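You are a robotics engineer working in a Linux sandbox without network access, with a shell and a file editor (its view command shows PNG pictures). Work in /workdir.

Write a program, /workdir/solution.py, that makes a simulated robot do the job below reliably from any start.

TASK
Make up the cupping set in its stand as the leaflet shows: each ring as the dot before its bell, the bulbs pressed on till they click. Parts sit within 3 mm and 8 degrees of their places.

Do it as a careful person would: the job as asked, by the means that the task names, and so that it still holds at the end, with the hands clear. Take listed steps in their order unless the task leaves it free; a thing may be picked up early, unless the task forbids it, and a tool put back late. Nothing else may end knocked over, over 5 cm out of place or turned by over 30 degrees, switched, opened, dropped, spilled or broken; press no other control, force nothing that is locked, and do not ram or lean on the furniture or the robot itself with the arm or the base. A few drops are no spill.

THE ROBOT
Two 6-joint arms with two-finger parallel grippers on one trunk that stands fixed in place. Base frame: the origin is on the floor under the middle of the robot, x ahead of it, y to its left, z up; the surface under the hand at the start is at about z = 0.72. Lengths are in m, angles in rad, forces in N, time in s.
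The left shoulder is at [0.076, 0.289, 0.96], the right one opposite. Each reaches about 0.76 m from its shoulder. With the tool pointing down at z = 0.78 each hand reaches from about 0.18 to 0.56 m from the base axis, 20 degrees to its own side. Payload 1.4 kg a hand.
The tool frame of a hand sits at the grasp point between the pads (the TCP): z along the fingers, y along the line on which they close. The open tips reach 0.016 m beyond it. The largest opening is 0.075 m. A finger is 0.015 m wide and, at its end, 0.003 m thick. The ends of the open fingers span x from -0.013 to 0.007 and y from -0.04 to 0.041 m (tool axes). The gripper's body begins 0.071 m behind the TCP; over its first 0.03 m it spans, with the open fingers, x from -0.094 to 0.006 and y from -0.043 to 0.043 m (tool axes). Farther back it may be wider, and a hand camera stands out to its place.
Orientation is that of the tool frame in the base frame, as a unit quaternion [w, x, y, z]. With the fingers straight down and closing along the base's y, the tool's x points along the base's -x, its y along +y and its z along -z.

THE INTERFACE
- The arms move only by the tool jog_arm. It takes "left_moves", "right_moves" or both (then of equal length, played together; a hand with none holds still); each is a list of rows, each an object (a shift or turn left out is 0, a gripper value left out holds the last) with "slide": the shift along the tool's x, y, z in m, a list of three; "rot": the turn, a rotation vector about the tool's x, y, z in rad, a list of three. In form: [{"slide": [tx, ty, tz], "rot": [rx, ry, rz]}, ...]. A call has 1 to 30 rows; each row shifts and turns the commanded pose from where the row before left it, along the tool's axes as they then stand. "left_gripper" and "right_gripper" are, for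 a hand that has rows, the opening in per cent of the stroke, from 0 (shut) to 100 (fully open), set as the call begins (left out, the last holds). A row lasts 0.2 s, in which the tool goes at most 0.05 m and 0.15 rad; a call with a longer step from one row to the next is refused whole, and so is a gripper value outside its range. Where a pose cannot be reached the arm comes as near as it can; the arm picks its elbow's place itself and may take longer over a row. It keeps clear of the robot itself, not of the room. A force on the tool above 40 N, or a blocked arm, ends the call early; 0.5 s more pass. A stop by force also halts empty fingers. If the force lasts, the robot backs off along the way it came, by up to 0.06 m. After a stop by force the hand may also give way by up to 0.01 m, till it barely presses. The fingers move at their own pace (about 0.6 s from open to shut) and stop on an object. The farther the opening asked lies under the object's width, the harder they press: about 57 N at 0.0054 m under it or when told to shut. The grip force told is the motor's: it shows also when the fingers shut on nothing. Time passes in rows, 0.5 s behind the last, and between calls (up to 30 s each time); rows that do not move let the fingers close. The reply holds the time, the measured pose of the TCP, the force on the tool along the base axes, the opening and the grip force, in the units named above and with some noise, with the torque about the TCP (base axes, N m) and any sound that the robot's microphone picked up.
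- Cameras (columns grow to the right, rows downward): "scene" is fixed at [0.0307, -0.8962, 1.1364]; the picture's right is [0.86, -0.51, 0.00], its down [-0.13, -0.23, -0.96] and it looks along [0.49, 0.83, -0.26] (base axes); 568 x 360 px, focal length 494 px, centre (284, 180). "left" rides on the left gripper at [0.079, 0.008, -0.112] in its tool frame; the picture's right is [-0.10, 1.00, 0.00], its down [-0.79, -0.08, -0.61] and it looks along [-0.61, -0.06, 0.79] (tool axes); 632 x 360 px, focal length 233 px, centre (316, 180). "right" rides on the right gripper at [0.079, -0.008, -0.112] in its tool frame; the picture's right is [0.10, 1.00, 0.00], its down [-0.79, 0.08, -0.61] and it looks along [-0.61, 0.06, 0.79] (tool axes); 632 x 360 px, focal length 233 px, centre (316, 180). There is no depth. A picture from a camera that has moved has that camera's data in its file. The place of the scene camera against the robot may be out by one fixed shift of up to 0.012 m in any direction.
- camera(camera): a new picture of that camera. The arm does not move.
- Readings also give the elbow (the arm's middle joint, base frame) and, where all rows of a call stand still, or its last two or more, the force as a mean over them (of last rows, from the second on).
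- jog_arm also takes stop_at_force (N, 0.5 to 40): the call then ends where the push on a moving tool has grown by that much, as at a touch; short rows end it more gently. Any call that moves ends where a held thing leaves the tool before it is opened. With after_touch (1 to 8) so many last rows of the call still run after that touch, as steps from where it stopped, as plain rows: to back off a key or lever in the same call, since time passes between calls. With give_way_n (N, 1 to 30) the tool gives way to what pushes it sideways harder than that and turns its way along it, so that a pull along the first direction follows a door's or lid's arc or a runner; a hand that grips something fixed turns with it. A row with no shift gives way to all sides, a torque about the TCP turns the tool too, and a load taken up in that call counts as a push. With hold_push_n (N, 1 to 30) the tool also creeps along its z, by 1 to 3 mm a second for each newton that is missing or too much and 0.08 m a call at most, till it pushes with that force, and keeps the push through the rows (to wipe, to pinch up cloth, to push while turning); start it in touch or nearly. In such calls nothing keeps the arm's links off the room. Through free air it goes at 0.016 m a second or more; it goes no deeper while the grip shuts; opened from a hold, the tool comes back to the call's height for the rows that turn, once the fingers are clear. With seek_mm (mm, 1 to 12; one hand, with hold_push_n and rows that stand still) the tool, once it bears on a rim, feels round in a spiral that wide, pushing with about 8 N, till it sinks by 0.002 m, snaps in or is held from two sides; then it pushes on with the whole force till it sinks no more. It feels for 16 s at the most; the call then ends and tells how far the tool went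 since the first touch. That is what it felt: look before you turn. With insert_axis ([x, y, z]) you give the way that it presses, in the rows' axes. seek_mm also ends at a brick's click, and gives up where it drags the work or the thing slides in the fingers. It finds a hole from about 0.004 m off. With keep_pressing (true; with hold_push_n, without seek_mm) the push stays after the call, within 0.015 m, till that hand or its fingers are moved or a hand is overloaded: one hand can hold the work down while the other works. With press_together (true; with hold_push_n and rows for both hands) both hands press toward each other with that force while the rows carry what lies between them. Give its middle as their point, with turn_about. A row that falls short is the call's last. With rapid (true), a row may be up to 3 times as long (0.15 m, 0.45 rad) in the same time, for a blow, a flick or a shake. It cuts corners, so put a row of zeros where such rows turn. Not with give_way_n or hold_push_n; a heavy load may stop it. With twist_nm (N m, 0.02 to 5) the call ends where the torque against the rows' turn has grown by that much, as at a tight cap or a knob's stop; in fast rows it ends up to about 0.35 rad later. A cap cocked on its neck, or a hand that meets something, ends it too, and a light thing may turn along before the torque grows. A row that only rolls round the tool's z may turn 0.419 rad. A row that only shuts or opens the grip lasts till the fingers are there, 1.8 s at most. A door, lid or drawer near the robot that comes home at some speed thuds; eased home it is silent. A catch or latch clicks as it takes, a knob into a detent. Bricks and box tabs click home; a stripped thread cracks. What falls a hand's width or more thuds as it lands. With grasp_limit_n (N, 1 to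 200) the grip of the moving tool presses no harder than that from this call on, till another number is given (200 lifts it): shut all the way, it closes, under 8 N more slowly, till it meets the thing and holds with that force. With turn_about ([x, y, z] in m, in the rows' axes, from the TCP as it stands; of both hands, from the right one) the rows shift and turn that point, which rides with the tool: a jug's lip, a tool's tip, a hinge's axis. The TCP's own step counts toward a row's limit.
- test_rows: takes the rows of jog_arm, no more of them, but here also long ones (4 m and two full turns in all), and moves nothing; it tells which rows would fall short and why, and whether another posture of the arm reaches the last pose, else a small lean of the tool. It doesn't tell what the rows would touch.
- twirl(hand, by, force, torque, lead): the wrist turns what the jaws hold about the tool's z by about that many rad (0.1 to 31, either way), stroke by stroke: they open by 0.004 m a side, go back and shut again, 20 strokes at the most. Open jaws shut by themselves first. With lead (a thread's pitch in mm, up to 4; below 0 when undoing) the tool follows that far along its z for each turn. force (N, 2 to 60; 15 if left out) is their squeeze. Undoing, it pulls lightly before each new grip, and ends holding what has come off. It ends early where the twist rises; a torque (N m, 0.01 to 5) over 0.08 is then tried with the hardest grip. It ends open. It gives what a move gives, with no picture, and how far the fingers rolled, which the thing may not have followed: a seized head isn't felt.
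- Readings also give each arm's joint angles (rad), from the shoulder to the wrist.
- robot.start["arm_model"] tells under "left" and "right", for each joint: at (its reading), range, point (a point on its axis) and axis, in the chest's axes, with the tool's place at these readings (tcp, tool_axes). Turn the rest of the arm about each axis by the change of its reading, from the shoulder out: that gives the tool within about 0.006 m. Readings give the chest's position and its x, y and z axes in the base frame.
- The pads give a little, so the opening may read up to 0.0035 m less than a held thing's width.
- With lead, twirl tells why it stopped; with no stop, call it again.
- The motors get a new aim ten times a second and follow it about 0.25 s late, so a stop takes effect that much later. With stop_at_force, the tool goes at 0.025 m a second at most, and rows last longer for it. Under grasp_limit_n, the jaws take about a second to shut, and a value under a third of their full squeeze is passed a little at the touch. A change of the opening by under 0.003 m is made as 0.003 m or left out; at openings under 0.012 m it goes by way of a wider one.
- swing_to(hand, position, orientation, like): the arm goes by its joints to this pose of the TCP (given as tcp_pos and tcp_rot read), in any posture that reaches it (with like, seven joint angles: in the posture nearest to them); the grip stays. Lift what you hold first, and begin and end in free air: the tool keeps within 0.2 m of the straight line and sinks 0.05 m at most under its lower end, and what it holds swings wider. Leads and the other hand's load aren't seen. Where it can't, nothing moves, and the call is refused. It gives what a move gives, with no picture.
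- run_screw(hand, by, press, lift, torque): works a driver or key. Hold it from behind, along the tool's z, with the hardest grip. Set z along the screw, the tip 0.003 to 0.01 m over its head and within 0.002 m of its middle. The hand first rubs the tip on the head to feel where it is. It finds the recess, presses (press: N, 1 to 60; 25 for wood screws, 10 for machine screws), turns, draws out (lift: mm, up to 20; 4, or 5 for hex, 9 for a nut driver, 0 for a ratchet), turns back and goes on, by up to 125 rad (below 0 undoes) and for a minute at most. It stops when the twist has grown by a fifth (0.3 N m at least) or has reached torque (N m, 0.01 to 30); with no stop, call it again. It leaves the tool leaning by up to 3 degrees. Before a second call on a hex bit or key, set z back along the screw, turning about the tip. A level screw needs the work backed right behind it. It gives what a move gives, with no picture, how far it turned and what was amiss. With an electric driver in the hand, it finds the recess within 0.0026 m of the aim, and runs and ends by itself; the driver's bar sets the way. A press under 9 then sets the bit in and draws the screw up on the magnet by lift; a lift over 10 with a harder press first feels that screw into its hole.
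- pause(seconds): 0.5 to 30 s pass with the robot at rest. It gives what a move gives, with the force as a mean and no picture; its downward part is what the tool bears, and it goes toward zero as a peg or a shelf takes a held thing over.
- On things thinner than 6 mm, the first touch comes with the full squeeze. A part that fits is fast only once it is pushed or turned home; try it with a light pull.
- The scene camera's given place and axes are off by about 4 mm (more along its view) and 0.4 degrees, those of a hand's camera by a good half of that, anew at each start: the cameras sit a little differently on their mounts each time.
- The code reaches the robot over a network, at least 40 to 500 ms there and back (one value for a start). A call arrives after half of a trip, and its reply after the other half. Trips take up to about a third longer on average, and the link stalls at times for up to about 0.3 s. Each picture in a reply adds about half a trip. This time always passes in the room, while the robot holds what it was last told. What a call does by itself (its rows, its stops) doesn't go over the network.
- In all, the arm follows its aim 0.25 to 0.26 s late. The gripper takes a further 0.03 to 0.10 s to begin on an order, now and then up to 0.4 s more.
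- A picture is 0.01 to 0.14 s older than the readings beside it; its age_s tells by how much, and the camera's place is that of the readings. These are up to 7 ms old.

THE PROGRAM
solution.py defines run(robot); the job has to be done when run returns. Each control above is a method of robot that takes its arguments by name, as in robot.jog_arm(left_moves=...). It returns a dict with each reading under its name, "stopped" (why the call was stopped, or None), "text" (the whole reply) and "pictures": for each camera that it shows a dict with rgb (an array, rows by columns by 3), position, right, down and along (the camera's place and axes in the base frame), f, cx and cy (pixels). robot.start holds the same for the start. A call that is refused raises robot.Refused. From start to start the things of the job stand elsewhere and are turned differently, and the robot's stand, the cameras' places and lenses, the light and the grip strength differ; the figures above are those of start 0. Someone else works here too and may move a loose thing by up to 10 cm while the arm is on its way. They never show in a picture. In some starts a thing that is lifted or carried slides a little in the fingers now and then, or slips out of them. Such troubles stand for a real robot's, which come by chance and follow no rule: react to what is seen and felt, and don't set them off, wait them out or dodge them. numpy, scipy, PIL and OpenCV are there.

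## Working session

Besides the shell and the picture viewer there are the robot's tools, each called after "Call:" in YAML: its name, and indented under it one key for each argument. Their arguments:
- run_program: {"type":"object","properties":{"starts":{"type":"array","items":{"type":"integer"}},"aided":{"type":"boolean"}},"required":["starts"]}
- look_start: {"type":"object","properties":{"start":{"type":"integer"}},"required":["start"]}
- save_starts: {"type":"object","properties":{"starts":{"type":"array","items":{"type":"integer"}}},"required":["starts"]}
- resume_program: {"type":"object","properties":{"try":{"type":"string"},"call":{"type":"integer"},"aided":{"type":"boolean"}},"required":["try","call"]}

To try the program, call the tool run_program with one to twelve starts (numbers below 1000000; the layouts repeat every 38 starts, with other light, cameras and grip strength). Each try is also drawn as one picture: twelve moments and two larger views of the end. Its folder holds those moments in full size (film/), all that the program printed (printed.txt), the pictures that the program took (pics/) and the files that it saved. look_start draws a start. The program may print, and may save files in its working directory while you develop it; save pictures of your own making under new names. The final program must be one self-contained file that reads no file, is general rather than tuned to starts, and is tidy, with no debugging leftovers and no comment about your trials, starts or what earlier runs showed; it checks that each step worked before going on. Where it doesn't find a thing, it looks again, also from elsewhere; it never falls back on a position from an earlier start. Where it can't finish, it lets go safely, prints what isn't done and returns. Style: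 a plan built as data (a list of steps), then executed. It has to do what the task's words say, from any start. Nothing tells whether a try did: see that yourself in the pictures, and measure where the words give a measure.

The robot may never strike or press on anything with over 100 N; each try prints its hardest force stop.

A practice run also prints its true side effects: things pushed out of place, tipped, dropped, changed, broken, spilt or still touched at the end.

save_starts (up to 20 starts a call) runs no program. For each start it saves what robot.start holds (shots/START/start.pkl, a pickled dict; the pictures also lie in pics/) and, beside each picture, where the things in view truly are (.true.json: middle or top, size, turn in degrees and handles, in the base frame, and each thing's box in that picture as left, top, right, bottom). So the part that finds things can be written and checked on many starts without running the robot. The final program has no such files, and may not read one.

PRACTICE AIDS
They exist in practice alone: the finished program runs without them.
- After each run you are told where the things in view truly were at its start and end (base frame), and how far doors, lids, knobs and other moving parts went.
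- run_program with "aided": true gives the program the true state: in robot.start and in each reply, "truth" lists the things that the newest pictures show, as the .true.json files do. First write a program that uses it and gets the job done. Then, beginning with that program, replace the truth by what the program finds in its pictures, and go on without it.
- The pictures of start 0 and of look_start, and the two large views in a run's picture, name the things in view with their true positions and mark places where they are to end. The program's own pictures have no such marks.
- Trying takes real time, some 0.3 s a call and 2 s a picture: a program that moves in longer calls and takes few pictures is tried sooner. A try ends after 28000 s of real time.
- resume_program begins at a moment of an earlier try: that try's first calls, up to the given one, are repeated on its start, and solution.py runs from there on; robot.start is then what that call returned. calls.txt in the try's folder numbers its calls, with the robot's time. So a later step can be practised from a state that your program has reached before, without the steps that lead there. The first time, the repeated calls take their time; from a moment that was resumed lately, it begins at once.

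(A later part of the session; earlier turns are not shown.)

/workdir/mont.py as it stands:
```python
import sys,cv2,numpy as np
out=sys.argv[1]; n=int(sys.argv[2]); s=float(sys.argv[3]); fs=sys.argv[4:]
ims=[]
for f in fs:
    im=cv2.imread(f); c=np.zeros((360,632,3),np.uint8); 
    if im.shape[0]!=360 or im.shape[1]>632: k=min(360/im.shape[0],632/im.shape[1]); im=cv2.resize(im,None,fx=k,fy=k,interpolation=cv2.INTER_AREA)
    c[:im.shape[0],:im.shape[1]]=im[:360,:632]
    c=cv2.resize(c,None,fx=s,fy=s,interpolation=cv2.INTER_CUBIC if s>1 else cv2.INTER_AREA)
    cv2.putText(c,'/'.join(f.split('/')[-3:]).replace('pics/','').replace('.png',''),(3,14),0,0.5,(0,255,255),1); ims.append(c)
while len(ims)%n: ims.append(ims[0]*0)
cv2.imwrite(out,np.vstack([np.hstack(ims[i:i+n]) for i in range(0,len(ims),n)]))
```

```bash
cd /workdir && awk '$1>=746 && $1<=990' runs/032_start92/out.txt | grep -v ' look ' | cut -c1-200 | head -120
```

```text
746 1125s ===== bulb right grip 29 34/-18 80/39 to [-22.  47.] cost 5.0 cpu 158
748 1131s refit bulb at [-199.5 -220.2   20.2] t115 err [-0.5 -0.2  1.2] true t113 81/100 0.77 1.0 
751 1137s refit bulb at [-199.6 -220.3   20.2] t115 err [-0.6 -0.3  1.2] true t113 81/100 0.74 0.9 
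754 1139s refit bulb at [-199.5 -220.5   20. ] t114 err [-0.5 -0.5  1. ] true t113 85/100 0.77 1.0 
757 1141s at [ 0.3 -0.4 -0.2]
758 1144s shut 0.0292 0.036 15.5 [28.7 -0.5 14.8] [-56.5   0.1  -9.3]
759 1144s held bulb at [-199.2 -220.4   20. ] t114 err [-1.2 -0.4  1. ] true t112 0/0 0.30 0.6 hand [ 5.4  0.  11. ] [-56.5   0.   -9.4]
761 1146s held bulb at [-201.7 -218.2   50.8] t114 err [-1.7 -0.2  0.8] true t113 0/0 0.23 0.6 hand [ 5.4  0.  11. ] [-56.5  -0.1  -9.4]
764 1158s   stand not fitted 0 0
764 1158s held bulb at [-24.5  51.5 141.1] t1 err [ 0.5  0.5 -0.9] true t0 0/0 0.36 0.6 hand [ 5.3  0.  10.9] [-56.5   0.2  -9.4]
767 1161s   ring [-0.2  0.5  1.7] 37
767 1161s   stand not fitted 0 8
767 1161s held bulb at [-25.7  49.6 122.4] t0 err [0.3 0.6 0.4] true t1 0/0 0.57 0.6 hand [ 5.1 -0.  10.8] [-56.5   0.1  -9.4]
773 1168s   ring [-0.2  0.5  0.5] 11
775 1171s   ring [-0.1  0.5 -0. ] 3
775 1171s   stand not fitted 24 54
777 1172s   ring [-0.1  0.4  0. ] 4
777 1172s   stand not fitted 25 53
777 1172s   drift [ 0.7  0.  -0. ]
777 1172s   bears [0.4 0.7 2.1]
781 1177s   stand not fitted 0 0
782 1178s placed bulb at [-23.4  47.4  99.1] t0 err [-0.4  0.4  0.1] true t0 78/78 0.72 0.8 
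782 1178s ===== bulb right grip 29 10/-30 10/-30 to [-22. -96.] cost 0.3 cpu 162
785 1190s placed bulb at [-22.3 -97.9 100. ] t0 err [-0.3  0.1  1. ] true t0 78/78 0.76 1.0 
791 1196s   stand now [-1.3 -0.7] 0.4
792 1197s at [ 0.3 -0.2 -1. ]
793 1199s shut 0.0346 0.036 42.5 [ 4.5 -0.5 32.5] [-10.    0.2 -56.4]
794 1201s   press 8 [-0.7 -0.1 -3.4] [-2.7 -0.5  7. ] 0.0346
795 1203s   press 11 [-0.9 -0.2 -4.4] [ 1.4  0.1 12.6] 0.0346
796 1204s   call heard: snap
796 1204s   press 14 [-0.8 -0.  -6.1] [ 0.3  0.6 14.2] 0.0346
801 1211s placed bulb at [-21.7 -97.   99.2] t1 err [-0.7 -0.   1.2] true t0 79/79 0.75 1.0 
801 1211s ===== bulb right grip 29 15/-29 15/-29 to [-22. -21.] cost 0.3 cpu 164
803 1215s placed bulb at [-23.1 -22.2  99.8] t1 err [-0.1 -0.2  0.8] true t0 80/80 0.76 1.0 
810 1222s at [-0.1 -0.1  1.1]
811 1224s shut 0.0346 0.036 42.2 [ 7.   0.4 30.7] [-14.9   0.  -55.3]
812 1226s   press 8 [-1.1  0.9 -2.1] [-1.5 -1.   7.8] 0.0346
813 1228s   press 11 [-1.4  0.5 -2.9] [ 0.5  0.7 12.7] 0.0346
814 1229s   press 14 [-1.6  0.3 -4. ] [ 1.1  0.5 14.3] 0.0346
815 1230s   call heard: snap
815 1230s   press 17 [-2.1  0.7 -5.8] [-0.5 -0.7 18.4] 0.0346
819 1236s   stand now [-1.6  0.3] 0.4
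820 1238s placed bulb at [-23.9 -22.2  98.8] t1 err [ 0.1 -0.2  0.8] true t0 80/80 0.77 1.0 
820 1238s ===== bulb right grip 29 20/-32 20/-32 to [-22.  47.] cost 0.4 cpu 166
822 1241s placed bulb at [-23.1  46.7 100.6] t1 err [-0.1 -0.3  1.6] true t0 60/60 0.61 1.0 
830 1248s at [-0.2  0.8  0.5]
831 1250s shut 0.0346 0.036 44.3 [ 7.9  0.4 29.6] [-19.3   0.1 -54. ]
832 1252s   press 8 [-1.2 -0.3 -4.4] [1.7 1.2 9.3] 0.0346
833 1254s   press 11 [-1.5 -0.9 -5.1] [ 1.5  1.9 13.5] 0.0346
834 1256s   press 14 [-2.3 -0.3 -5.8] [ 4.8  3.1 15.7] 0.0346
835 1257s   call heard: snap
835 1257s   press 17 [-3.4 -0.7 -8.3] [-3.8 -0.6 17.1] 0.0346
840 1265s placed bulb at [-23.8  46.3  99.8] t1 err [-0.8  0.3  1.8] true t0 64/64 0.62 1.0 
840 1265s ===== bulb right grip 29 25/-37 25/-37 to [-22. 108.] cost 1.8 cpu 167
842 1268s placed bulb at [-24.3 108.1  99. ] t0 err [-35.3  20.1  42. ] true t36 -2/-2 -0.05 1.0 
847 1280s placed bulb at [-24.7 108.2  98.5] t0 err [-35.7  20.2  41.5] true t36 0/0 -0.01 3.0 
847 1280s SETBACK the bulb doesn't sit in its place
874 1346s   stock bulb at [13.4 86.6 56.1] t5 err [ 2.4 -1.4 -0.9] true t36 0.74
874 1346s placed oil bottle at [43.  70.4 57.8] t0 err [ 0.   0.4 -1.2] true t0 57/57 0.63 1.3 
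874 1346s placed mushroom at [ 43.  -60.1  40.2] t1 err [ 0.  -0.1 -0.8] true t0 61/61 0.71 2.4 
874 1346s placed tiny bell at [-24.8 108.2  55.6] t1 err [-0.8  0.2  0.6] true t0 48/48 0.33 0.8 
874 1346s placed small bell at [-22.9  46.5  54.8] t1 err [ 0.1  0.5 -0.2] true t0 55/55 0.56 1.1 
874 1346s placed medium bell at [-23.7 -22.1  54.9] t1 err [ 0.3 -0.1 -0.1] true t0 56/56 0.55 0.7 
874 1346s placed large bell at [-21.8 -96.8  54.4] t1 err [-0.8  0.2 -0.6] true t0 63/63 0.63 1.3 
874 1346s placed yellow ring at [-24.4 107.9  68.8] t1 err [-0.4  0.9  0.8] true t1 65/65 0.72 3.8 
874 1346s placed green ring at [-22.8  46.7  69.1] t0 err [0.2 0.7 1.1] true t0 79/79 0.79 1.5 
874 1346s placed blue ring at [-23.2 -22.1  68.7] t1 err [ 0.8 -0.1 -0.3] true t0 76/76 0.72 1.4 
874 1346s placed purple ring at [-21.5 -96.5  69.7] t1 err [-0.5  0.5  0.7] true t0 78/78 0.76 1.2 
874 1346s placed bulb at [-22.8  46.6  98.6] t0 err [0.2 0.6 0.6] true t0 76/76 0.80 3.0 
874 1346s placed bulb at [-23.7 -22.1  97.9] t0 err [ 0.3 -0.1 -0.1] true t0 73/73 0.80 3.2 
874 1346s placed bulb at [-21.6 -96.9  99.1] t1 err [-0.6  0.1  1.1] true t0 81/81 0.85 3.7 
874 1346s ===== bulb left grip 29 44/-21 45/0 to [-22. 108.] cost 3.7 cpu 179
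876 1358s refit bulb at [13.6 86.3 55.5] t0 err [ 2.6 -1.7 -1.5] true t36 65/100 0.64 0.7 
879 1363s   stand now [-1.3  0.1] 0.6
879 1363s refit bulb at [13.6 86.4 55.5] t0 err [ 2.6 -1.6 -1.5] true t36 63/100 0.57 0.8 
882 1365s refit bulb at [12.9 86.2 56.4] t10 err [ 1.9 -1.8 -0.6] true t36 73/100 0.61 0.7 
883 1366s at [-0.1 -0.9  0.9]
884 1370s shut 0.0288 0.036 15.8 [18.4 -0.  31.6] [-40.6  -0.1 -40.5]
885 1370s   stand not fitted 80 188
885 1370s held bulb at [13.  85.9 56.4] t13 err [ 2.  -3.1 -0.6] true t36 0/0 0.30 0.4 hand [ 1.8 -0.3 15. ] [-40.5   2.6 -40.4]
887 1371s   stand now [-1.7 -1.3] 0.5
887 1371s held bulb at [10.5 86.5 85.8] t15 err [ 1.5 -4.5 -0.2] true t37 0/0 0.41 0.5 hand [ 1.8 -0.5 15. ] [-40.4   5.2 -40.3]
889 1375s held bulb at [-26.6 107.8 138.5] t5 err [ 3.4 -2.2 -0.5] true t35 0/0 0.59 0.6 hand [ 1.9 -0.5 15.1] [-40.4   5.  -40.3]
892 1377s   ring [ 0.1 -0.1  1. ] 31
892 1377s   stand now [-1.8 -0.1] 0.4
892 1377s held bulb at [-25.3 105.8 121.8] t1 err [ 3.7 -1.2  0.8] true t34 0/0 0.54 0.6 hand [ 2.  -0.3 15.2] [-40.5   3.7 -40.4]
899 1385s   ring [ 0.1 -0.   0.9] 19
901 1388s   ring [-0.2  0.3 -2.1] 16
903 1389s   ring [-0.3  0.2 -2.1] 20
903 1389s   drift [ 0.2  1.3 -0. ]
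903 1389s   bears [-0.7 -0.   1.1]
908 1395s placed bulb at [-24.5 107.4  99.8] t0 err [-1.5 61.4  1.8] true t0 5/5 -0.00 1.0 
912 1406s placed bulb at [-25.4 107.6  99.7] t0 err [-2.4 61.6  1.7] true t0 2/2 0.00 2.8 
912 1406s SETBACK the bulb doesn't sit in its place
939 1472s   stock bulb at [-218.7  175.5   16.9] t77 err [-0.7  0.5  0.9] true t75 0.70
939 1472s placed oil bottle at [42.5 70.4 58. ] t1 err [-0.5  0.4 -1. ] true t0 58/58 0.64 1.4 
939 1472s placed mushroom at [ 42.4 -59.9  40.7] t0 err [-0.6  0.1 -0.3] true t0 62/62 0.73 2.4 
939 1472s placed tiny bell at [-24.5 107.4  55.7] t1 err [-0.5  0.4  0.7] true t0 45/45 0.34 0.8 
939 1472s placed small bell at [-22.9  46.1  54.9] t1 err [ 0.1  0.1 -0.1] true t0 55/55 0.57 1.0 
939 1472s placed medium bell at [-23.9 -22.   54.9] t0 err [ 0.1  0.  -0.1] true t0 58/58 0.54 0.7 
939 1472s placed large bell at [-21.5 -96.7  53.8] t1 err [-0.5  0.3 -1.2] true t0 64/64 0.61 1.1 
939 1472s placed yellow ring at [-24.  107.2  69.1] t1 err [-1.   0.2  1.1] true t1 72/72 0.74 3.8 
939 1472s placed green ring at [-22.7  46.2  69.3] t0 err [0.3 0.2 1.3] true t0 78/78 0.76 1.3 
939 1472s placed blue ring at [-23.5 -21.8  69. ] t0 err [ 0.5  0.2 -0. ] true t0 76/76 0.72 1.3 
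939 1472s placed purple ring at [-21.6 -96.6  69.4] t1 err [-0.6  0.4  0.4] true t0 80/80 0.78 1.1 
939 1472s placed bulb at [-22.8  46.   98.7] t1 err [0.2 0.  0.7] true t0 80/80 0.86 3.8 
939 1472s placed bulb at [-23.9 -22.2  98.2] t1 err [ 0.1 -0.2  0.2] true t0 77/77 0.79 3.2 
939 1472s placed bulb at [-21.8 -96.9  99. ] t0 err [-0.8  0.1  1. ] true t0 79/79 0.81 3.5 
939 1472s ===== bulb right grip 29 22/-20 55/9 to [-22. 108.] cost 1.7 cpu 187
941 1479s   stand now [-1.1 -0.3] 0.3
941 1479s refit bulb at [-218.7  175.9   17. ] t73 err [-0.7  0.9  1. ] true t75 80/100 0.77 1.0 
944 1487s   stand not fitted 5 22
944 1487s refit bulb at [-219.5  176.7   16.6] t74 err [-1.5  1.7  0.6] true t75 75/100 0.77 1.0 
947 1489s   stand not fitted 5 18
947 1489s refit bulb at [-219.8  176.6   16.5] t75 err [-1.8  1.6  0.5] true t75 80/100 0.77 1.0 
948 1490s at [ 0.2 -0.6 -0.3]
949 1493s shut 0.0292 0.036 16.0 [23.6  1.4 20.1] [-46.8   0.1 -33.1]
950 1493s   stand not fitted 18 20
950 1493s held bulb at [-218.9  177.6   16.3] t75 err [-0.9  1.6  0.3] true t76 0/0 0.59 0.5 hand [4.6 0.  6.7] [-46.7  -0.7 -33.1]
952 1495s   stand not fitted 7 23
```

```bash
cd /workdir && awk '($1>=551 && $1<=634) || ($1>=685 && $1<=790)' runs/032_start113/out.txt | grep -v ' look ' | grep -v ' ring \[' | cut -c1-200 | head -100
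```

```text
551 918s placed bulb at [-23.4 -97.1  99.6] t0 err [ 0.6 -0.1  0.6] true t0 78/78 0.76 1.0 
551 918s ===== bulb left grip 29 30/-27 30/-28 to [-22. -21.] cost 0.8 cpu 139
554 932s refit bulb at [-107.7 -145.3   31.5] t0 err [ 0.3 -0.3  0.5] true t0 82/100 0.77 1.0 
557 935s refit bulb at [-107.7 -145.3   31.5] t0 err [ 0.3 -0.3  0.5] true t0 85/100 0.77 1.0 
560 937s refit bulb at [-107.8 -145.7   31.5] t0 err [ 0.2 -0.7  0.5] true t0 82/100 0.66 0.9 
563 940s at [-0.9 -0.5  1.3]
564 943s shut 0.0347 0.036 15.6 [13.4 -0.9 27.6] [-28.4   0.  -49.8]
565 943s held bulb at [-106.7 -145.7   31.7] t1 err [ 0.3 -0.7 -1.3] true t0 0/0 0.57 0.6 hand [ 1.7 -0.1  7.1] [-28.4   0.9 -49.8]
567 945s held bulb at [-107.4 -144.4   61.9] t1 err [ 0.6 -0.4 -1.1] true t1 0/0 0.56 0.6 hand [ 1.7 -0.1  7.2] [-28.4   0.7 -49.8]
569 949s held bulb at [-22.  -20.  140.9] t0 err [-0.   1.  -1.1] true t1 0/0 0.52 0.6 hand [ 1.7 -0.1  7.2] [-28.4   0.6 -49.8]
572 952s held bulb at [-21.4 -18.4 122.2] t3 err [ 0.6  0.6 -1.8] true t4 0/0 0.39 0.6 hand [ 1.7 -0.4  7.2] [-28.4   3.7 -49.7]
581 963s   drift [-0.1 -1.5 -0. ]
581 963s   bears [ 2.8 -2.2 -8.3]
585 967s   stand now [-1.  -0.3] -0.4
585 967s held bulb at [-25.2 -19.6 112. ] t1 err [-0.2  0.4 -1. ] true t1 0/0 0.46 0.6 hand [ 1.6 -0.5  7.1] [-28.3   4.8 -49.6]
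591 976s   drift [ 1.2 -0.7 -0. ]
591 976s   bears [ 3.2 -2.6 -8.3]
595 980s held bulb at [-23.6 -21.3 117.6] t0 err [ 0.4  0.7 -1.4] true t1 0/0 0.38 0.6 hand [ 1.5 -0.6  7. ] [-28.3   5.1 -49.6]
604 989s   drift [ 2. -2. -0.]
604 989s   bears [ 2.3  0.7 -8.2]
608 993s held bulb at [-24.7 -21.4 114.7] t0 err [ 0.3  0.6 -1.3] true t1 0/0 0.43 0.6 hand [ 1.4 -0.6  7. ] [-28.3   5.1 -49.6]
617 1004s   drift [ 1.   0.5 -0. ]
617 1004s   bears [-1.4 -0.6 -8. ]
621 1008s held bulb at [-22.2 -18.4 116.7] t0 err [ 0.8  0.6 -1.3] true t1 0/0 0.39 0.6 hand [ 1.3 -0.6  6.9] [-28.2   5.2 -49.6]
630 1019s   drift [ 0.4 -1.4 -0. ]
630 1019s   bears [0.  0.4 0.3]
685 1090s placed bulb at [-22.2  47.4  99.6] t0 err [ 0.8 -0.6  0.6] true t0 79/79 0.76 1.0 
685 1090s ===== bulb left grip 29 38/25 35/-29 to [-22. 108.] cost 1.5 cpu 146
687 1096s refit bulb at [-62.9 280.7  17.2] t72 err [0.1 0.7 1.2] true t74 81/100 0.77 1.0 
690 1102s refit bulb at [-62.7 280.7  16.9] t73 err [0.3 0.7 0.9] true t74 77/100 0.65 1.0 
693 1105s refit bulb at [-62.2 280.6  16.7] t74 err [0.8 0.6 0.7] true t74 69/100 0.53 1.0 
694 1106s at [0.5 0.5 0.7]
695 1109s shut 0.0294 0.036 15.6 [-16.   -0.6  27.1] [ 32.9  -0.  -46.9]
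696 1109s held bulb at [-61.8 281.3  16.6] t74 err [0.2 0.3 0.6] true t74 0/0 0.23 0.4 hand [-2.5 -0.   7.9] [ 32.9   0.  -46.9]
698 1112s held bulb at [-62.8 280.8  51.8] t73 err [ 0.2 -0.2  0.8] true t74 0/0 0.43 0.4 hand [-2.4 -0.   7.9] [ 32.9   0.4 -46.9]
701 1123s held bulb at [-22.6 109.4 143.1] t1 err [-0.6  0.4  2.1] true t6 0/0 0.57 0.4 hand [-2.3 -0.   8. ] [ 32.9   0.6 -46.9]
704 1126s held bulb at [-21.5 107.  122.9] t1 err [-0.5  0.   2.9] true t6 0/0 0.63 0.5 hand [-2.2  0.   8.1] [ 32.9   0.7 -46.9]
713 1135s   drift [-0.1 -0.3 -0. ]
713 1135s   bears [  0.1  -0.4 -13. ]
717 1139s held bulb at [-23.4 107.9 117.6] t1 err [-0.4 -0.1  2.6] true t5 0/0 0.63 0.5 hand [-2.1 -0.1  8.2] [ 32.9   0.9 -46.9]
726 1148s   drift [ 0.6  0.6 -0. ]
726 1148s   bears [ -0.3  -1.  -13.1]
730 1152s   stand now [-1.1 -1.4] -0.4
730 1152s held bulb at [-22.7 106.9 120. ] t0 err [-0.7 -1.1  3. ] true t5 0/0 0.64 0.5 hand [-2.1 -0.1  8.2] [ 32.9   1.3 -46.9]
739 1161s   drift [ 0.  -1.3 -0. ]
739 1161s   bears [  0.8   0.4 -12.9]
743 1165s held bulb at [-22.9 106.2 115.9] t0 err [-0.9 -0.8  2.9] true t4 0/0 0.63 0.5 hand [-2.1 -0.1  8.2] [ 32.9   1.7 -46.9]
752 1174s   drift [ 0.2  0.4 -0. ]
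752 1174s   bears [  2.   -1.7 -10.6]
756 1177s held bulb at [-22.7 107.5 121.4] t0 err [-0.7 -0.5  2.4] true t5 0/0 0.63 0.5 hand [-2.1 -0.2  8.2] [ 32.9   1.8 -46.9]
763 1185s   drift [ 1.2  0.1 -0. ]
763 1185s   bears [ -0.2  -0.5 -12.8]
767 1189s held bulb at [-21.2 108.3 116.8] t0 err [-0.2 -0.7  2.8] true t4 0/0 0.63 0.5 hand [-2.1 -0.2  8.2] [ 32.9   2.3 -46.9]
774 1196s   drift [ 1.9  0.2 -0. ]
774 1196s   bears [ -1.6  -0.8 -12.9]
778 1200s held bulb at [-23.7 105.6 118.2] t0 err [-0.7 -0.4  2.2] true t4 0/0 0.63 0.5 hand [-2.1 -0.2  8.2] [ 32.9   2.5 -46.9]
788 1211s   drift [ 0.2  0.6 -0. ]
788 1211s   bears [ 1.6 -1.2 -3.1]
```

```bash
cd /workdir && awk '$1>=580 && $1<=746' runs/032_start92/out.txt | grep -v ' look ' | grep -v ' ring \[' | grep -E '=====|bears|placed|SETBACK' | cut -c1-200; ls runs/032_start92 | head; ls runs/032_start92/pics | wc -l; cat pm.py; cat dev.py
```

```text
610 916s   bears [ 1.9  1.2 -0.8]
615 921s placed bulb at [-21.7 -98.1  99.7] t0 err [ 0.3 -0.1  0.7] true t0 79/79 0.76 1.0 
615 921s ===== bulb left grip 29 29/-14 45/-2 to [-22. 108.] cost 1.4 cpu 135
642 969s   bears [-0.8  0.7 -3.2]
647 976s placed bulb at [-23.5 108.7  99.9] t1 err [-33.5  20.7  42.9] true t36 14/14 0.14 1.0 
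647 976s ===== bulb left grip 29 9/-33 9/18 to [-222.8  199.6] cost 0.3 cpu 141
652 998s ===== bulb left grip 29 11/-27 11/18 to [-213.5  218.1] cost 0.4 cpu 147
679 1036s   bears [-0.2  0.7  0.9]
684 1042s ===== bulb left grip 29 24/-34 50/-28 to [-22. -21.] cost 1.2 cpu 150
710 1077s   bears [-0.1  0.  -2.1]
715 1083s placed bulb at [-23.4 -21.5  99.9] t1 err [-0.4  0.5  0.9] true t0 73/73 0.76 1.0 
715 1083s ===== bulb right grip 29 17/-43 8/16 to [-221.  -215.1] cost 1.3 cpu 153
741 1120s   bears [-1.1 -0.4  2. ]
746 1125s ===== bulb right grip 29 34/-18 80/39 to [-22.  47.] cost 5.0 cpu 158
calls.txt
film
film.png
log.pkl
out.txt
pics
printed.txt
solution.py
642
"""pm.py RUN from to [cols scale] : montage of the pictures of the camera calls in this range"""
import sys,glob,subprocess
run=sys.argv[1];a,b=map(int,sys.argv[2:4]);cols=sys.argv[4] if len(sys.argv)>4 else '2';sc=sys.argv[5] if len(sys.argv)>5 else '1'
calls=[int(l.split()[0]) for l in open(f'runs/{run}/calls.txt') if 'camera' in l]
pics=sorted([p for p in glob.glob(f'runs/{run}/pics/*.png') if '/000_' not in p],key=lambda p:int(p.split('/')[-1].split('_')[0]))
print(len(calls),len(pics))
sel=[(c,p) for c,p in zip(calls,pics) if a<=c<=b];print([(c,p.split('/')[-1]) for c,p in sel])
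subprocess.run(['python','mont.py','tmp/a.png',cols,sc]+[p for _,p in sel])
import pickle,time,numpy as np,cv2,traceback
np.set_printoptions(precision=1,suppress=True,linewidth=170)
class Logged:
    """records every call"""
    def __init__(s,r): s._r=r;s.start=r.start;s.Refused=r.Refused;s.n=0;s.t=0;s.truth=[];s.calls=[];s.views=[];s.f=open('out.txt','w');s.S=None;s.notes=[];s.stand=None;s.known={}
    def __getattr__(s,n):
        f=getattr(s._r,n)
        def g(**k):
            r=f(**k);s.n+=1;s.t=r.get('time',s.t)
            if n=='camera':
                s.truth=r.get('truth') or []
                for t in s.truth:
                    if t['name']=='cupping stand' and 'centre' in t:
                        if s.S is None: s.S=np.array(t['centre'])*[1,1,0]
                        now=(tuple(t['centre']),t.get('yaw'))
                        if s.stand and now!=s.stand: s.say('  STAND truly',(t['centre']-s.S)[:2]*1000,t.get('yaw'))
                        s.stand=now
            else:
                extra=[l for l in r['text'].split('\n') if not l.startswith(('time','left_','right_','chest','left joints','right joints','truth','stops so far')) and l.strip()]
                if extra or r['stopped']: s.say('  call',r['stopped'] or ' | '.join(extra)[:200])
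            s.calls.append((n,{a:b for a,b in k.items()},{a:b for a,b in r.items() if a not in('pictures','text')}));return r
        return g
    def say(s,*a): print('%d %.0fs'%(s.n,s.t),*a,file=s.f,flush=True)
    def save(s): pickle.dump((s.calls,s.views,s.notes,s.S),open('log.pkl','wb'))
def key_of(shape): return {'oil':'oil','mus':'jade','bul':'bulb'}.get(shape.name[:3]) or ('ring' if shape.bore else shape.name.split()[0]+' cupping')
def hook(M,R):
    init=M.Worker.__init__
    def init2(W,r): R.W=W;init(W,r)
    M.Worker.__init__=init2
    def against(part,P,truth=None):
        mid=P[:3,3]+P[:3,2]*part.shape.height/2
        T=[t for t in truth or R.truth if key_of(part.shape) in t['name'] and 'centre' in t]
        s='at %s t%.0f'%((mid-(0,0,.72))*1000,M.angle_between(P[:3,2],M.UP)/M.DEG)
        if T and R.S is not None:
            t=min(T,key=lambda t:M.norm(t['centre']-R.S-mid));s+=' err %s true t%d'%((mid+R.S-t['centre'])*1000,t['tilt'])
        return s
    def note(kind,*a):
        W=R.W;arm=W.arm
        if kind=='look':
            v,seen,touching=a
            if R.views and M.norm(R.views[-1]['stand'][:2,3]-v.stand[:2,3])>.0001: R.say('  stand now',v.stand[:2,3]*1000,'%.1f'%(v.stand[1,0]*57.3))
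            R.views.append(dict(n=R.n,h=arm.side,w=arm.width,q=arm.q.copy(),hand_eye=arm.hand_eye,C=v.camera,stand=v.stand,fitted=seen.good(),counts=(seen.fitting,seen.in_sight),touching=touching,white=arm.white,truth=R.truth,f=v.f,in_hand=W.in_hand if W.held else None,grip=W.hold.grip if W.held else None,held=W.held.shape.name if W.held else None,parts=[(p.shape.name,p.pose,p.place is not None) for p in W.world.parts]))
            if not seen.good(): R.say('  stand not fitted',seen.fitting,seen.in_sight)
        elif kind=='found': a[0].score=a[1]
        elif kind=='stock':
            truth=[t for v in R.views[-14:] for t in v['truth']]
            for p in a[0]:
                if p.pose is None: R.say('  LOST',p.shape.name)
                else: R.say('  stock',p.shape.name,against(p,p.pose,truth),'%.2f'%p.score)
        elif kind=='=====':
            t=a[0];l=lambda X:'%.0f/%.0f'%(np.arccos(-X[2,2])/M.DEG,t.arm.joints_for(X)[2]/M.DEG)
            R.say(kind,t.part.shape.name,t.arm.side,'grip %.0f'%(t.hold.grip[2]*1000),l(t.take),l(t.leave),'to',t.place.pose[:2,3]*1000,'cost %.1f cpu %.0f'%(t.cost,time.process_time()))
        elif a and isinstance(a[0],M.Part):
            R.notes.append((R.n,kind,a[0].shape.name,a[1],a[2:]))
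            x=''
            if kind=='held': x='hand %s %s'%((W.in_hand[:3,3]+W.in_hand[:3,2]*a[0].shape.height/2)*1000,W.in_hand[:3,2]*57.3)
            R.say(kind,a[0].shape.name,against(a[0],a[1]),'%d/%d'%a[2:4],'%.2f %.1f'%a[4],x)
        else: R.say(kind,*[('%s %s'%(x[:3,3]*1000,x[:3,2]*57.3) if isinstance(x,np.ndarray) and x.shape==(4,4) else round(x,4) if isinstance(x,float) else x) for x in a])
    M.note=note
def run_logged(M,robot,run=None):
    R=Logged(robot);hook(M,R)
    try: (run or M.run)(R)
    except Exception: R.say(traceback.format_exc());print('CRASH')
    finally: R.say('END cpu %.0f'%time.process_time());R.save()
```

```bash
cd /workdir && awk '$1>=615 && $1<=647' runs/032_start92/out.txt | cut -c1-200; grep -n "^CLEAR\|CLEAR =\|CLEAR," src/*.py | head; python pm.py 032_start92 628 647 3 0.8
```

```text
615 921s placed bulb at [-21.7 -98.1  99.7] t0 err [ 0.3 -0.1  0.7] true t0 79/79 0.76 1.0 
615 921s ===== bulb left grip 29 29/-14 45/-2 to [-22. 108.] cost 1.4 cpu 135
618 933s   stand now [-1.1  1.9] 0.5
618 933s refit bulb at [-200.2   99.    16.7] t73 err [-0.2  1.   0.7] true t75 78/100 0.77 1.0 
621 940s refit bulb at [-199.9  100.3   16.5] t74 err [0.1 2.3 0.5] true t75 65/100 0.75 1.0 
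624 942s refit bulb at [-199.7  100.3   16.3] t75 err [0.3 2.3 0.3] true t75 73/100 0.75 1.0 
625 943s at [0.5 0.  0.3]
626 946s shut 0.0288 0.036 16.0 [20.   1.1 24.8] [-40.3  -0.5 -40.7]
627 946s held bulb at [-198.8  100.3   15.7] t75 err [ 0.2  2.3 -0.3] true t75 0/0 0.48 0.5 hand [ 3.4 -0.   8.1] [-40.3  -0.2 -40.7]
629 948s   stand now [-1.   0.3] 0.3
629 948s held bulb at [-199.4   99.7   47.7] t75 err [0.6 0.7 0.7] true t75 0/0 0.33 0.5 hand [3.4 0.  8.1] [-40.3  -0.3 -40.7]
632 955s held bulb at [-25.5 110.2 144.2] t27 err [-1.5  1.2  0.2] true t0 0/0 0.35 0.5 hand [4.9 0.1 5.9] [-54.6  -1.1 -17.5]
635 960s   ring [-0.1 -0.3  1.5] 32
635 960s held bulb at [-25.4 108.5 123.2] t0 err [-1.4  1.5  1.2] true t27 0/0 0.53 0.6 hand [4.9 0.1 5.9] [-54.6  -1.1 -17.5]
640 966s   ring [0.2 0.2 1.6] 24
642 969s   ring [0.3 0.4 1.8] 36
642 969s   drift [ 0.2 -0.4 -0. ]
642 969s   bears [-0.8  0.7 -3.2]
647 976s placed bulb at [-23.5 108.7  99.9] t1 err [-33.5  20.7  42.9] true t36 14/14 0.14 1.0 
647 976s ===== bulb left grip 29 9/-33 9/18 to [-222.8  199.6] cost 0.3 cpu 141
src/c_sight.py:251:CLEAR, SURE = .2, .33  # the least match that counts as seeing a part where it should be, and as finding one
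318 318
[(629, '677_left.png'), (632, '680_left.png'), (635, '683_left.png'), (640, '688_left.png'), (642, '690_left.png'), (646, '694_left.png')]
```

View /workdir/tmp/a.png

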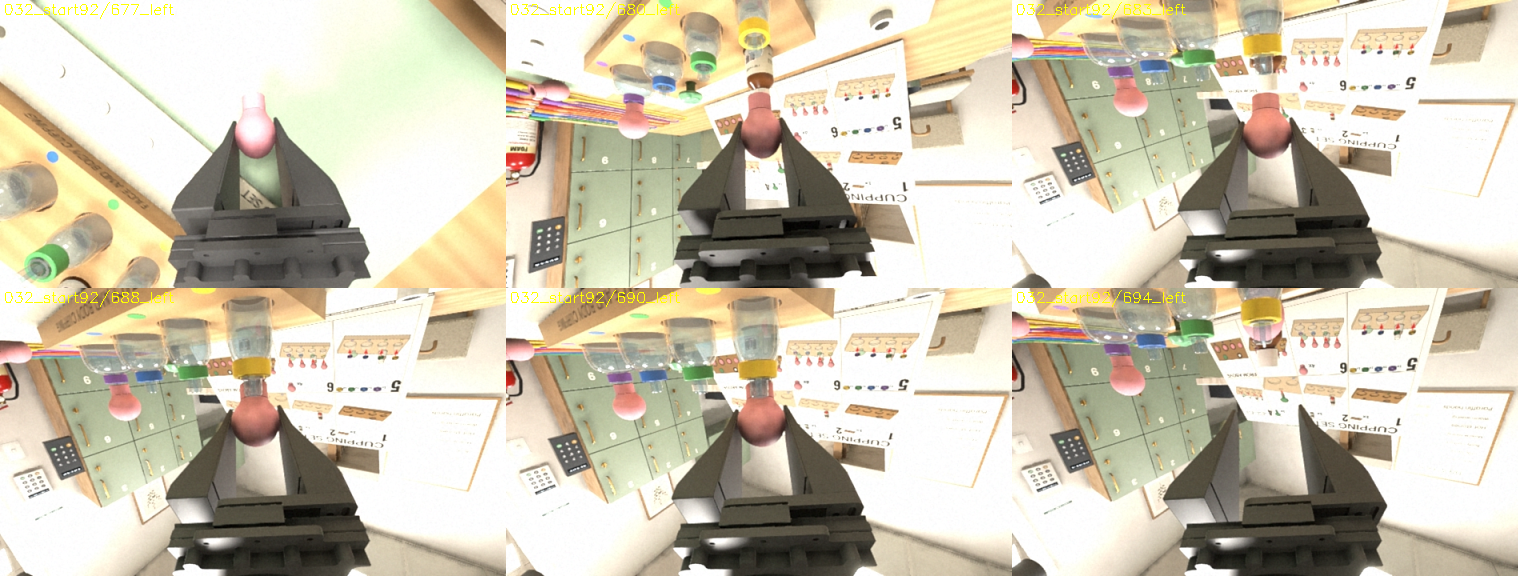

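```bash
cd /workdir && cat src/d_hand.py; cat src/c_parts.py
```

```text
# ---------------------------------------------------------------- the hand

FULL_OPENING = .075
FINGER_FRONT = .0058
# A finger from its tip to its root, in the tool frame: z, thickness, x of its back edge.
FINGER = np.array([(15.5, 2.6, -4.8), (8, 4, -11.8), (0, 5.4, -18.6), (-10, 7.1, -24.7), (-20, 11, -31.2),
                   (-30, 15.2, -37.8), (-42, 22, -60), (-52, 29, -88), (-64, 36, -92)]) / 1000


def hand_outline(width):
    """Convex pieces of the hand, as its own camera sees them."""
    pieces = [np.array(list(itertools.product((-.094, .007), (-.05, .05), (-.06, -.10))))]
    for s, ends in itertools.product((-1, 1), (FINGER[:4], FINGER[3:6], FINGER[5:])):
        corners = [(x, y, z) for z, thick, back in ends
                   for x, y in ((FINGER_FRONT, 0), (FINGER_FRONT, thick), (back, 0), (back, .0025))]
        pieces.append((np.array(corners) + (0, width / 2, 0)) * (1, s, 1))
    return pieces


def hand_balls(width):
    """Balls that cover the hand: their middles in the tool frame, and their radii."""
    finger = []
    for z in np.array([15.5, 11, 5, -3, -12, -21, -30, -41, -52, -62]) / 1000:
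        thick, back = (np.interp(-z, -FINGER[:, 0], FINGER[:, k]) for k in (1, 2))
        inset = min(thick / 2, .007) if z < .015 else 0
        for x in np.linspace(FINGER_FRONT - inset, back + inset, 3 if z > -.035 else 5):
            across = {inset, thick - inset} if x > back / 2 else {inset}
            finger += [(x, width / 2 + y, z, inset) for y in across]
    body = [(x, y, -.078, .014) for x in np.linspace(-.084, -.004, 4) for y in (-.034, -.011, .011, .034)]
    body += [(-.044, 0, z, .034) for z in (-.115, -.145, -.175)] + [(-.08, 0, -.097, .014)]
    body += [(x, 0, -.122, .012) for x in (0, .02, .04, .06)] + [(.0873, y, -.1227, .017) for y in (-.012, 0, .012)]
    balls = np.vstack([finger, np.array(finger) * (1, -1, 1, 1), body])
    return balls[:, :3], balls[:, 3]


def wrist_balls():
    """Balls that cover the wrist and the motor that stands out from it, with the last two joints straight."""
    motor = [(x, y, z - .1664, .015) for x in (-.097, -.123) for y, z, _ in .019 * circle(8)]
    balls = np.array(motor + [(-.105, 0, -.19, .028), (-.044, 0, -.205, .036), (-.044, 0, -.24, .042)])
    return balls[:, :3], balls[:, 3]


def finger_edges(width):
    """Points on the outline of the open fingers, with the directions along it and out of it."""
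    z, thick, back = FINGER[:6].T
    outer, inner = np.c_[0 * z + FINGER_FRONT, thick, z], np.c_[back, 0 * z, z]
    tip = np.array([(FINGER_FRONT, 0, z[0])])
    found = []
    for line, out in ((outer, (0, 1, 0)), (np.vstack([tip, inner]), (0, -1, 0)), (np.vstack([tip, outer[:1]]), UP)):
        for s, (a, b), share in itertools.product((-1, 1), zip(line, line[1:]), (.125, .375, .625, .875)):
            found.append(np.array([a + share * (b - a) + (0, width / 2, 0), unit(b - a), out]) * (1, s, 1))
    return np.swapaxes(found, 0, 1)


def fit_fingers(sightings, mount):
    """The camera's pose in the frame of the fingers, from (view, width) of the empty, open hand."""
    x = np.zeros(6)
    for reach in (10, 7, 4, 3, 2):
        camera, edges = from_twist(x) @ mount, []
        for view, width in sightings:
            points, along, out = finger_edges(width)
            pixels, normals = view.across(points, along, out, camera)
            light = view.rgb.max(2)
            values = view.profiles(light, pixels, normals, reach)
            dark = values[:, :-4]
            offsets, roughly = strongest((values[:, 4:] - dark) / (dark + 40) * (dark < 130), reach, .3)
            pixels = pixels + offsets[:, None] * normals
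            values = view.profiles(light, pixels, normals, 2)
            offsets, found = strongest(values[:, 4:] - values[:, :-4], 2, 25)
            edges.append(np.hstack([points, normals, pixels + offsets[:, None] * normals])[roughly & found])
        points, normals, seen = np.split(np.vstack(edges), (3, 5), 1)
        x, _, _ = robust_fit(lambda v: np.sum((view.project(points, from_twist(v) @ mount) - seen) * normals, 1),
                             x, np.diag(np.repeat([.0023, .004], 3) ** -2), reach / 3, 2)
    return from_twist(x) @ mount


def settled_pose(shape, P, sight, tool, grip, width):
    """A part's pose once the fingers have shut on it. They centre it, and squash a bulb and swing it aside a little."""
    P = shifted(P, -tool[:3, 1] * in_frame(tool, carry(P, grip[None])[0])[1])
    if shape is not BULB:
        return P
    squashed = tool @ np.diag([1, min(1, (width + .002) / (2 * shape.radius)), 1, 1]) @ inv(tool) @ P
    lever = P[:3, 2] * shape.height / 2 - P[:3, :3] @ grip
    axes = (tool[:3, :3] * (.09, .008, .09)).T
    turns = np.hstack([np.cross(axes, lever), axes])
    spread = np.diag(np.repeat([.0004, .005], 3) ** 2) + turns.T @ turns
    return fit_part(shape, squashed, [sight], inv(spread), (.003, .003, .002, .0015))[0] @ inv(squashed) @ P


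def grain(view):
    """The strength and the direction of the edge at each pixel. Its angle is doubled, so either side may be darker."""
    if "grain" not in view.maps:
        logs = np.log(view.rgb + 15)
        x, y = (cv2.Sobel(logs, cv2.CV_32F, *order) / 8 for order in ((1, 0), (0, 1)))
        directions = np.stack([x * x - y * y, 2 * x * y], -1).sum(2)
        view.maps["grain"] = directions / ((x * x + y * y).sum(2)[..., None] + .04 ** 2)
    return view.maps["grain"]


def marks_on(shape, P, view, hidden):
    """Edges that the view shows on a part: rows of a point in the part's frame and the grain there."""
    corners = view.project(carry(P, shape.skin))
    pixels = np.argwhere((hidden == 0) & (norm(grain(view)) > .3))[:, ::-1] + .5
    pixels = pixels[np.all((pixels > corners.min(0) - 2) & (pixels < corners.max(0) + 2), 1)]
    rays = unit(np.c_[(pixels - view.centre) / view.f, np.ones(len(pixels))]) @ view.camera[:3, :3].T
    eye = view.camera[:3, 3]
    points = eye + rays[:, None] * (norm(Part(shape, P).middle() - eye) + np.arange(-.05, .05, .001))[:, None]
    gaps = np.maximum(shape.distance(P, points), 0)
    points = points[np.arange(len(gaps)), np.argmin(gaps, 1)]
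    marks = np.c_[in_frame(P, points), view.sample(grain(view), pixels)][gaps.min(1) < .0012]
    return marks[::len(marks) // 300 + 1]


def slipped_pose(P, marks, view, hidden, pivot, axis, ways):
    """The pose of a held part by its marks. It may have slid one of these ways, and turned about the pads' axis."""
    lengths = np.r_[0, np.arange(.002, .0151, .001)]
    slides = (unit(ways - np.outer(ways @ axis, axis))[:, None] * lengths[:, None]).reshape(-1, 3)
    marks = marks[view.open_at(view.project(carry(P, marks[:, :3])), hidden)]
    options = []
    for angle in np.arange(-30, 31, 2.5):
        turned = moved(P, pivot, np.r_[0, 0, 0, axis * angle * DEG])
        seen = view.sample(grain(view), view.project(carry(turned, marks[:, :3]) + slides[:, None]))
        likeness = np.sum(seen * marks[:, 3:], (1, 2)) / (np.sum(marks[:, 3:] ** 2) + 30)
        scores = likeness - 5 * norm(slides) - .003 * abs(angle) - .04 * (norm(slides) + abs(angle) > 0)
        options.append((shifted(turned, slides[np.argmax(scores)]), scores.max()))
    return max(options, key=lambda option: option[1])[0]


# ---------------------------------------------------------------- the parts
# Every part is a body of revolution. Its frame sits in the middle of its foot, with z along its axis.

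@dataclass
class Grip:
    """Where the fingers may take a part, in mm, and by how many degrees they close off square to its axis."""
    height: float
    radius: float
    cost: float = 0
    skew: float = 0
    firm: bool = True  # enough to fit it to its place, and not only to shift it on the ground


@dataclass(eq=False)
class Shape:
    name: str
    look: str
    pieces: list  # convex pieces, each a list of (height, radius) in mm
    grips: list
    squeeze: float  # N
    give: float = .004  # by how much the opening may read less than its width
    bore: float = 0.0  # radius of a hole right through it
    blank: tuple = ()  # ranges of height that don't have its look

    def __post_init__(self):
        self.pieces = [np.array(p, float) / 1000 for p in self.pieces]
        self.skins = [(p[:, None, 1:] * circle(40) + p[:, None, :1] * UP).reshape(-1, 3) for p in self.pieces]
        self.skin = np.vstack(self.skins)
        self.profile = np.vstack(self.pieces)
        self.height, self.radius = self.profile.max(0)
        solid = np.zeros((600, 400), np.uint8)  # half millimetres, from 0.1 m under the foot
        for p in self.pieces:
            corners = np.vstack([(p[0, 0], 0), p, (p[-1, 0], 0)])[:, ::-1] * 2000 + (0, 200)
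            cv2.fillPoly(solid, [corners.round().astype(np.int32)], 1)
        outer, inner = (cv2.distanceTransform(m, cv2.DIST_L2, 5) for m in (1 - solid, solid))
        self.distances = (outer - np.maximum(inner - 1, 0)) / 2000

    def distance(self, P, points):
        local = in_frame(P, points)
        rows = np.clip(local[..., 2] * 2000 + 200.5, 0, 599).astype(int)
        return self.distances[rows, np.minimum(np.hypot(local[..., 0], local[..., 1]) * 2000 + .5, 399).astype(int)]

    def balls(self):
        z = np.arange(.002, self.height, .006)
        return z[:, None] * UP, np.interp(z, *self.profile[np.argsort(self.profile[:, 0], kind="stable")].T)


def bell(name, radius):
    r = radius * 1000
    dome = [(22 + 20 * np.sin(a), 7.7 + (r - 7.7) * np.cos(a)) for a in np.arange(0, 91, 15) * DEG]
    return Shape(name + " bell", "glass", [[(0, r)] + dome, [(40, 7.7), (51, 7.7)], [(51, 6), (62, 6)]],
                 [Grip(15, r), Grip(52, 7.7, 1, firm=False)], 35, blank=((.0015, .006),))


def ring(colour):
    return Shape(colour + " ring", colour, [[(0, 12.3), (10, 12.3)]], [Grip(5, 12.3), Grip(6.7, 12.3, .9)], 5, bore=.0083)


BOTTLE = Shape("oil bottle", "brown", [[(0, 14), (2.5, 16), (57, 16), (63, 13), (68, 9)], [(68, 10.7), (86, 10.7)]],
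               [Grip(77, 10.7), Grip(48, 16)], 35, blank=((.012, .050), (.067, .1)))
MUSHROOM = Shape("mushroom", "jade", [[(0, 6.5), (34, 6.5)], [(33, 10), (36, 17), (39, 18.8), (44, 16.6), (48, 11), (50, 4)]],
                 [Grip(39, 18.8)] + [Grip(39, 17.7, 2, skew, firm=False) for skew in (-20, 20)], 50)
BULB = Shape("bulb", "pink", [[(0, 10.5), (15, 10.5)],
                              [(29 - 18 * np.cos(a), 18 * np.sin(a)) for a in np.arange(30, 181, 15) * DEG]],
             [Grip(29, 18)] + [Grip(23.5, 23.5, 2, skew, firm=False) for skew in (-90, 90)], 20, give=.012)
BELLS = [bell(name, r) for name, r in zip(("tiny", "small", "medium", "large"), BELL_RADII)]
RINGS = [ring(colour) for colour in ("yellow", "green", "blue", "purple")]


@dataclass(eq=False)
class Place:
    """Where a part's foot is to go: on the ground, or `depth` into or onto something on the stand, in its frame."""
    pose: np.ndarray
    depth: float = 0.0
    hole: bool = False


@dataclass(eq=False)
class Part:
    shape: Shape
    pose: np.ndarray = None  # None while it is lost
    place: Place = None  # None while it is loose
    clicked: bool = False

    def middle(self):
        return self.pose[:3, 3] + self.pose[:3, 2] * self.shape.height / 2

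    def overlaps(self, other):
        """Whether its middle lies in the other part, unless it is a ring round that part's neck."""
        threaded = self.shape.bore and other.shape in BELLS and in_frame(other.pose, self.middle())[2] > .04
        return not threaded and other.shape.distance(other.pose, self.middle()) < .005
```

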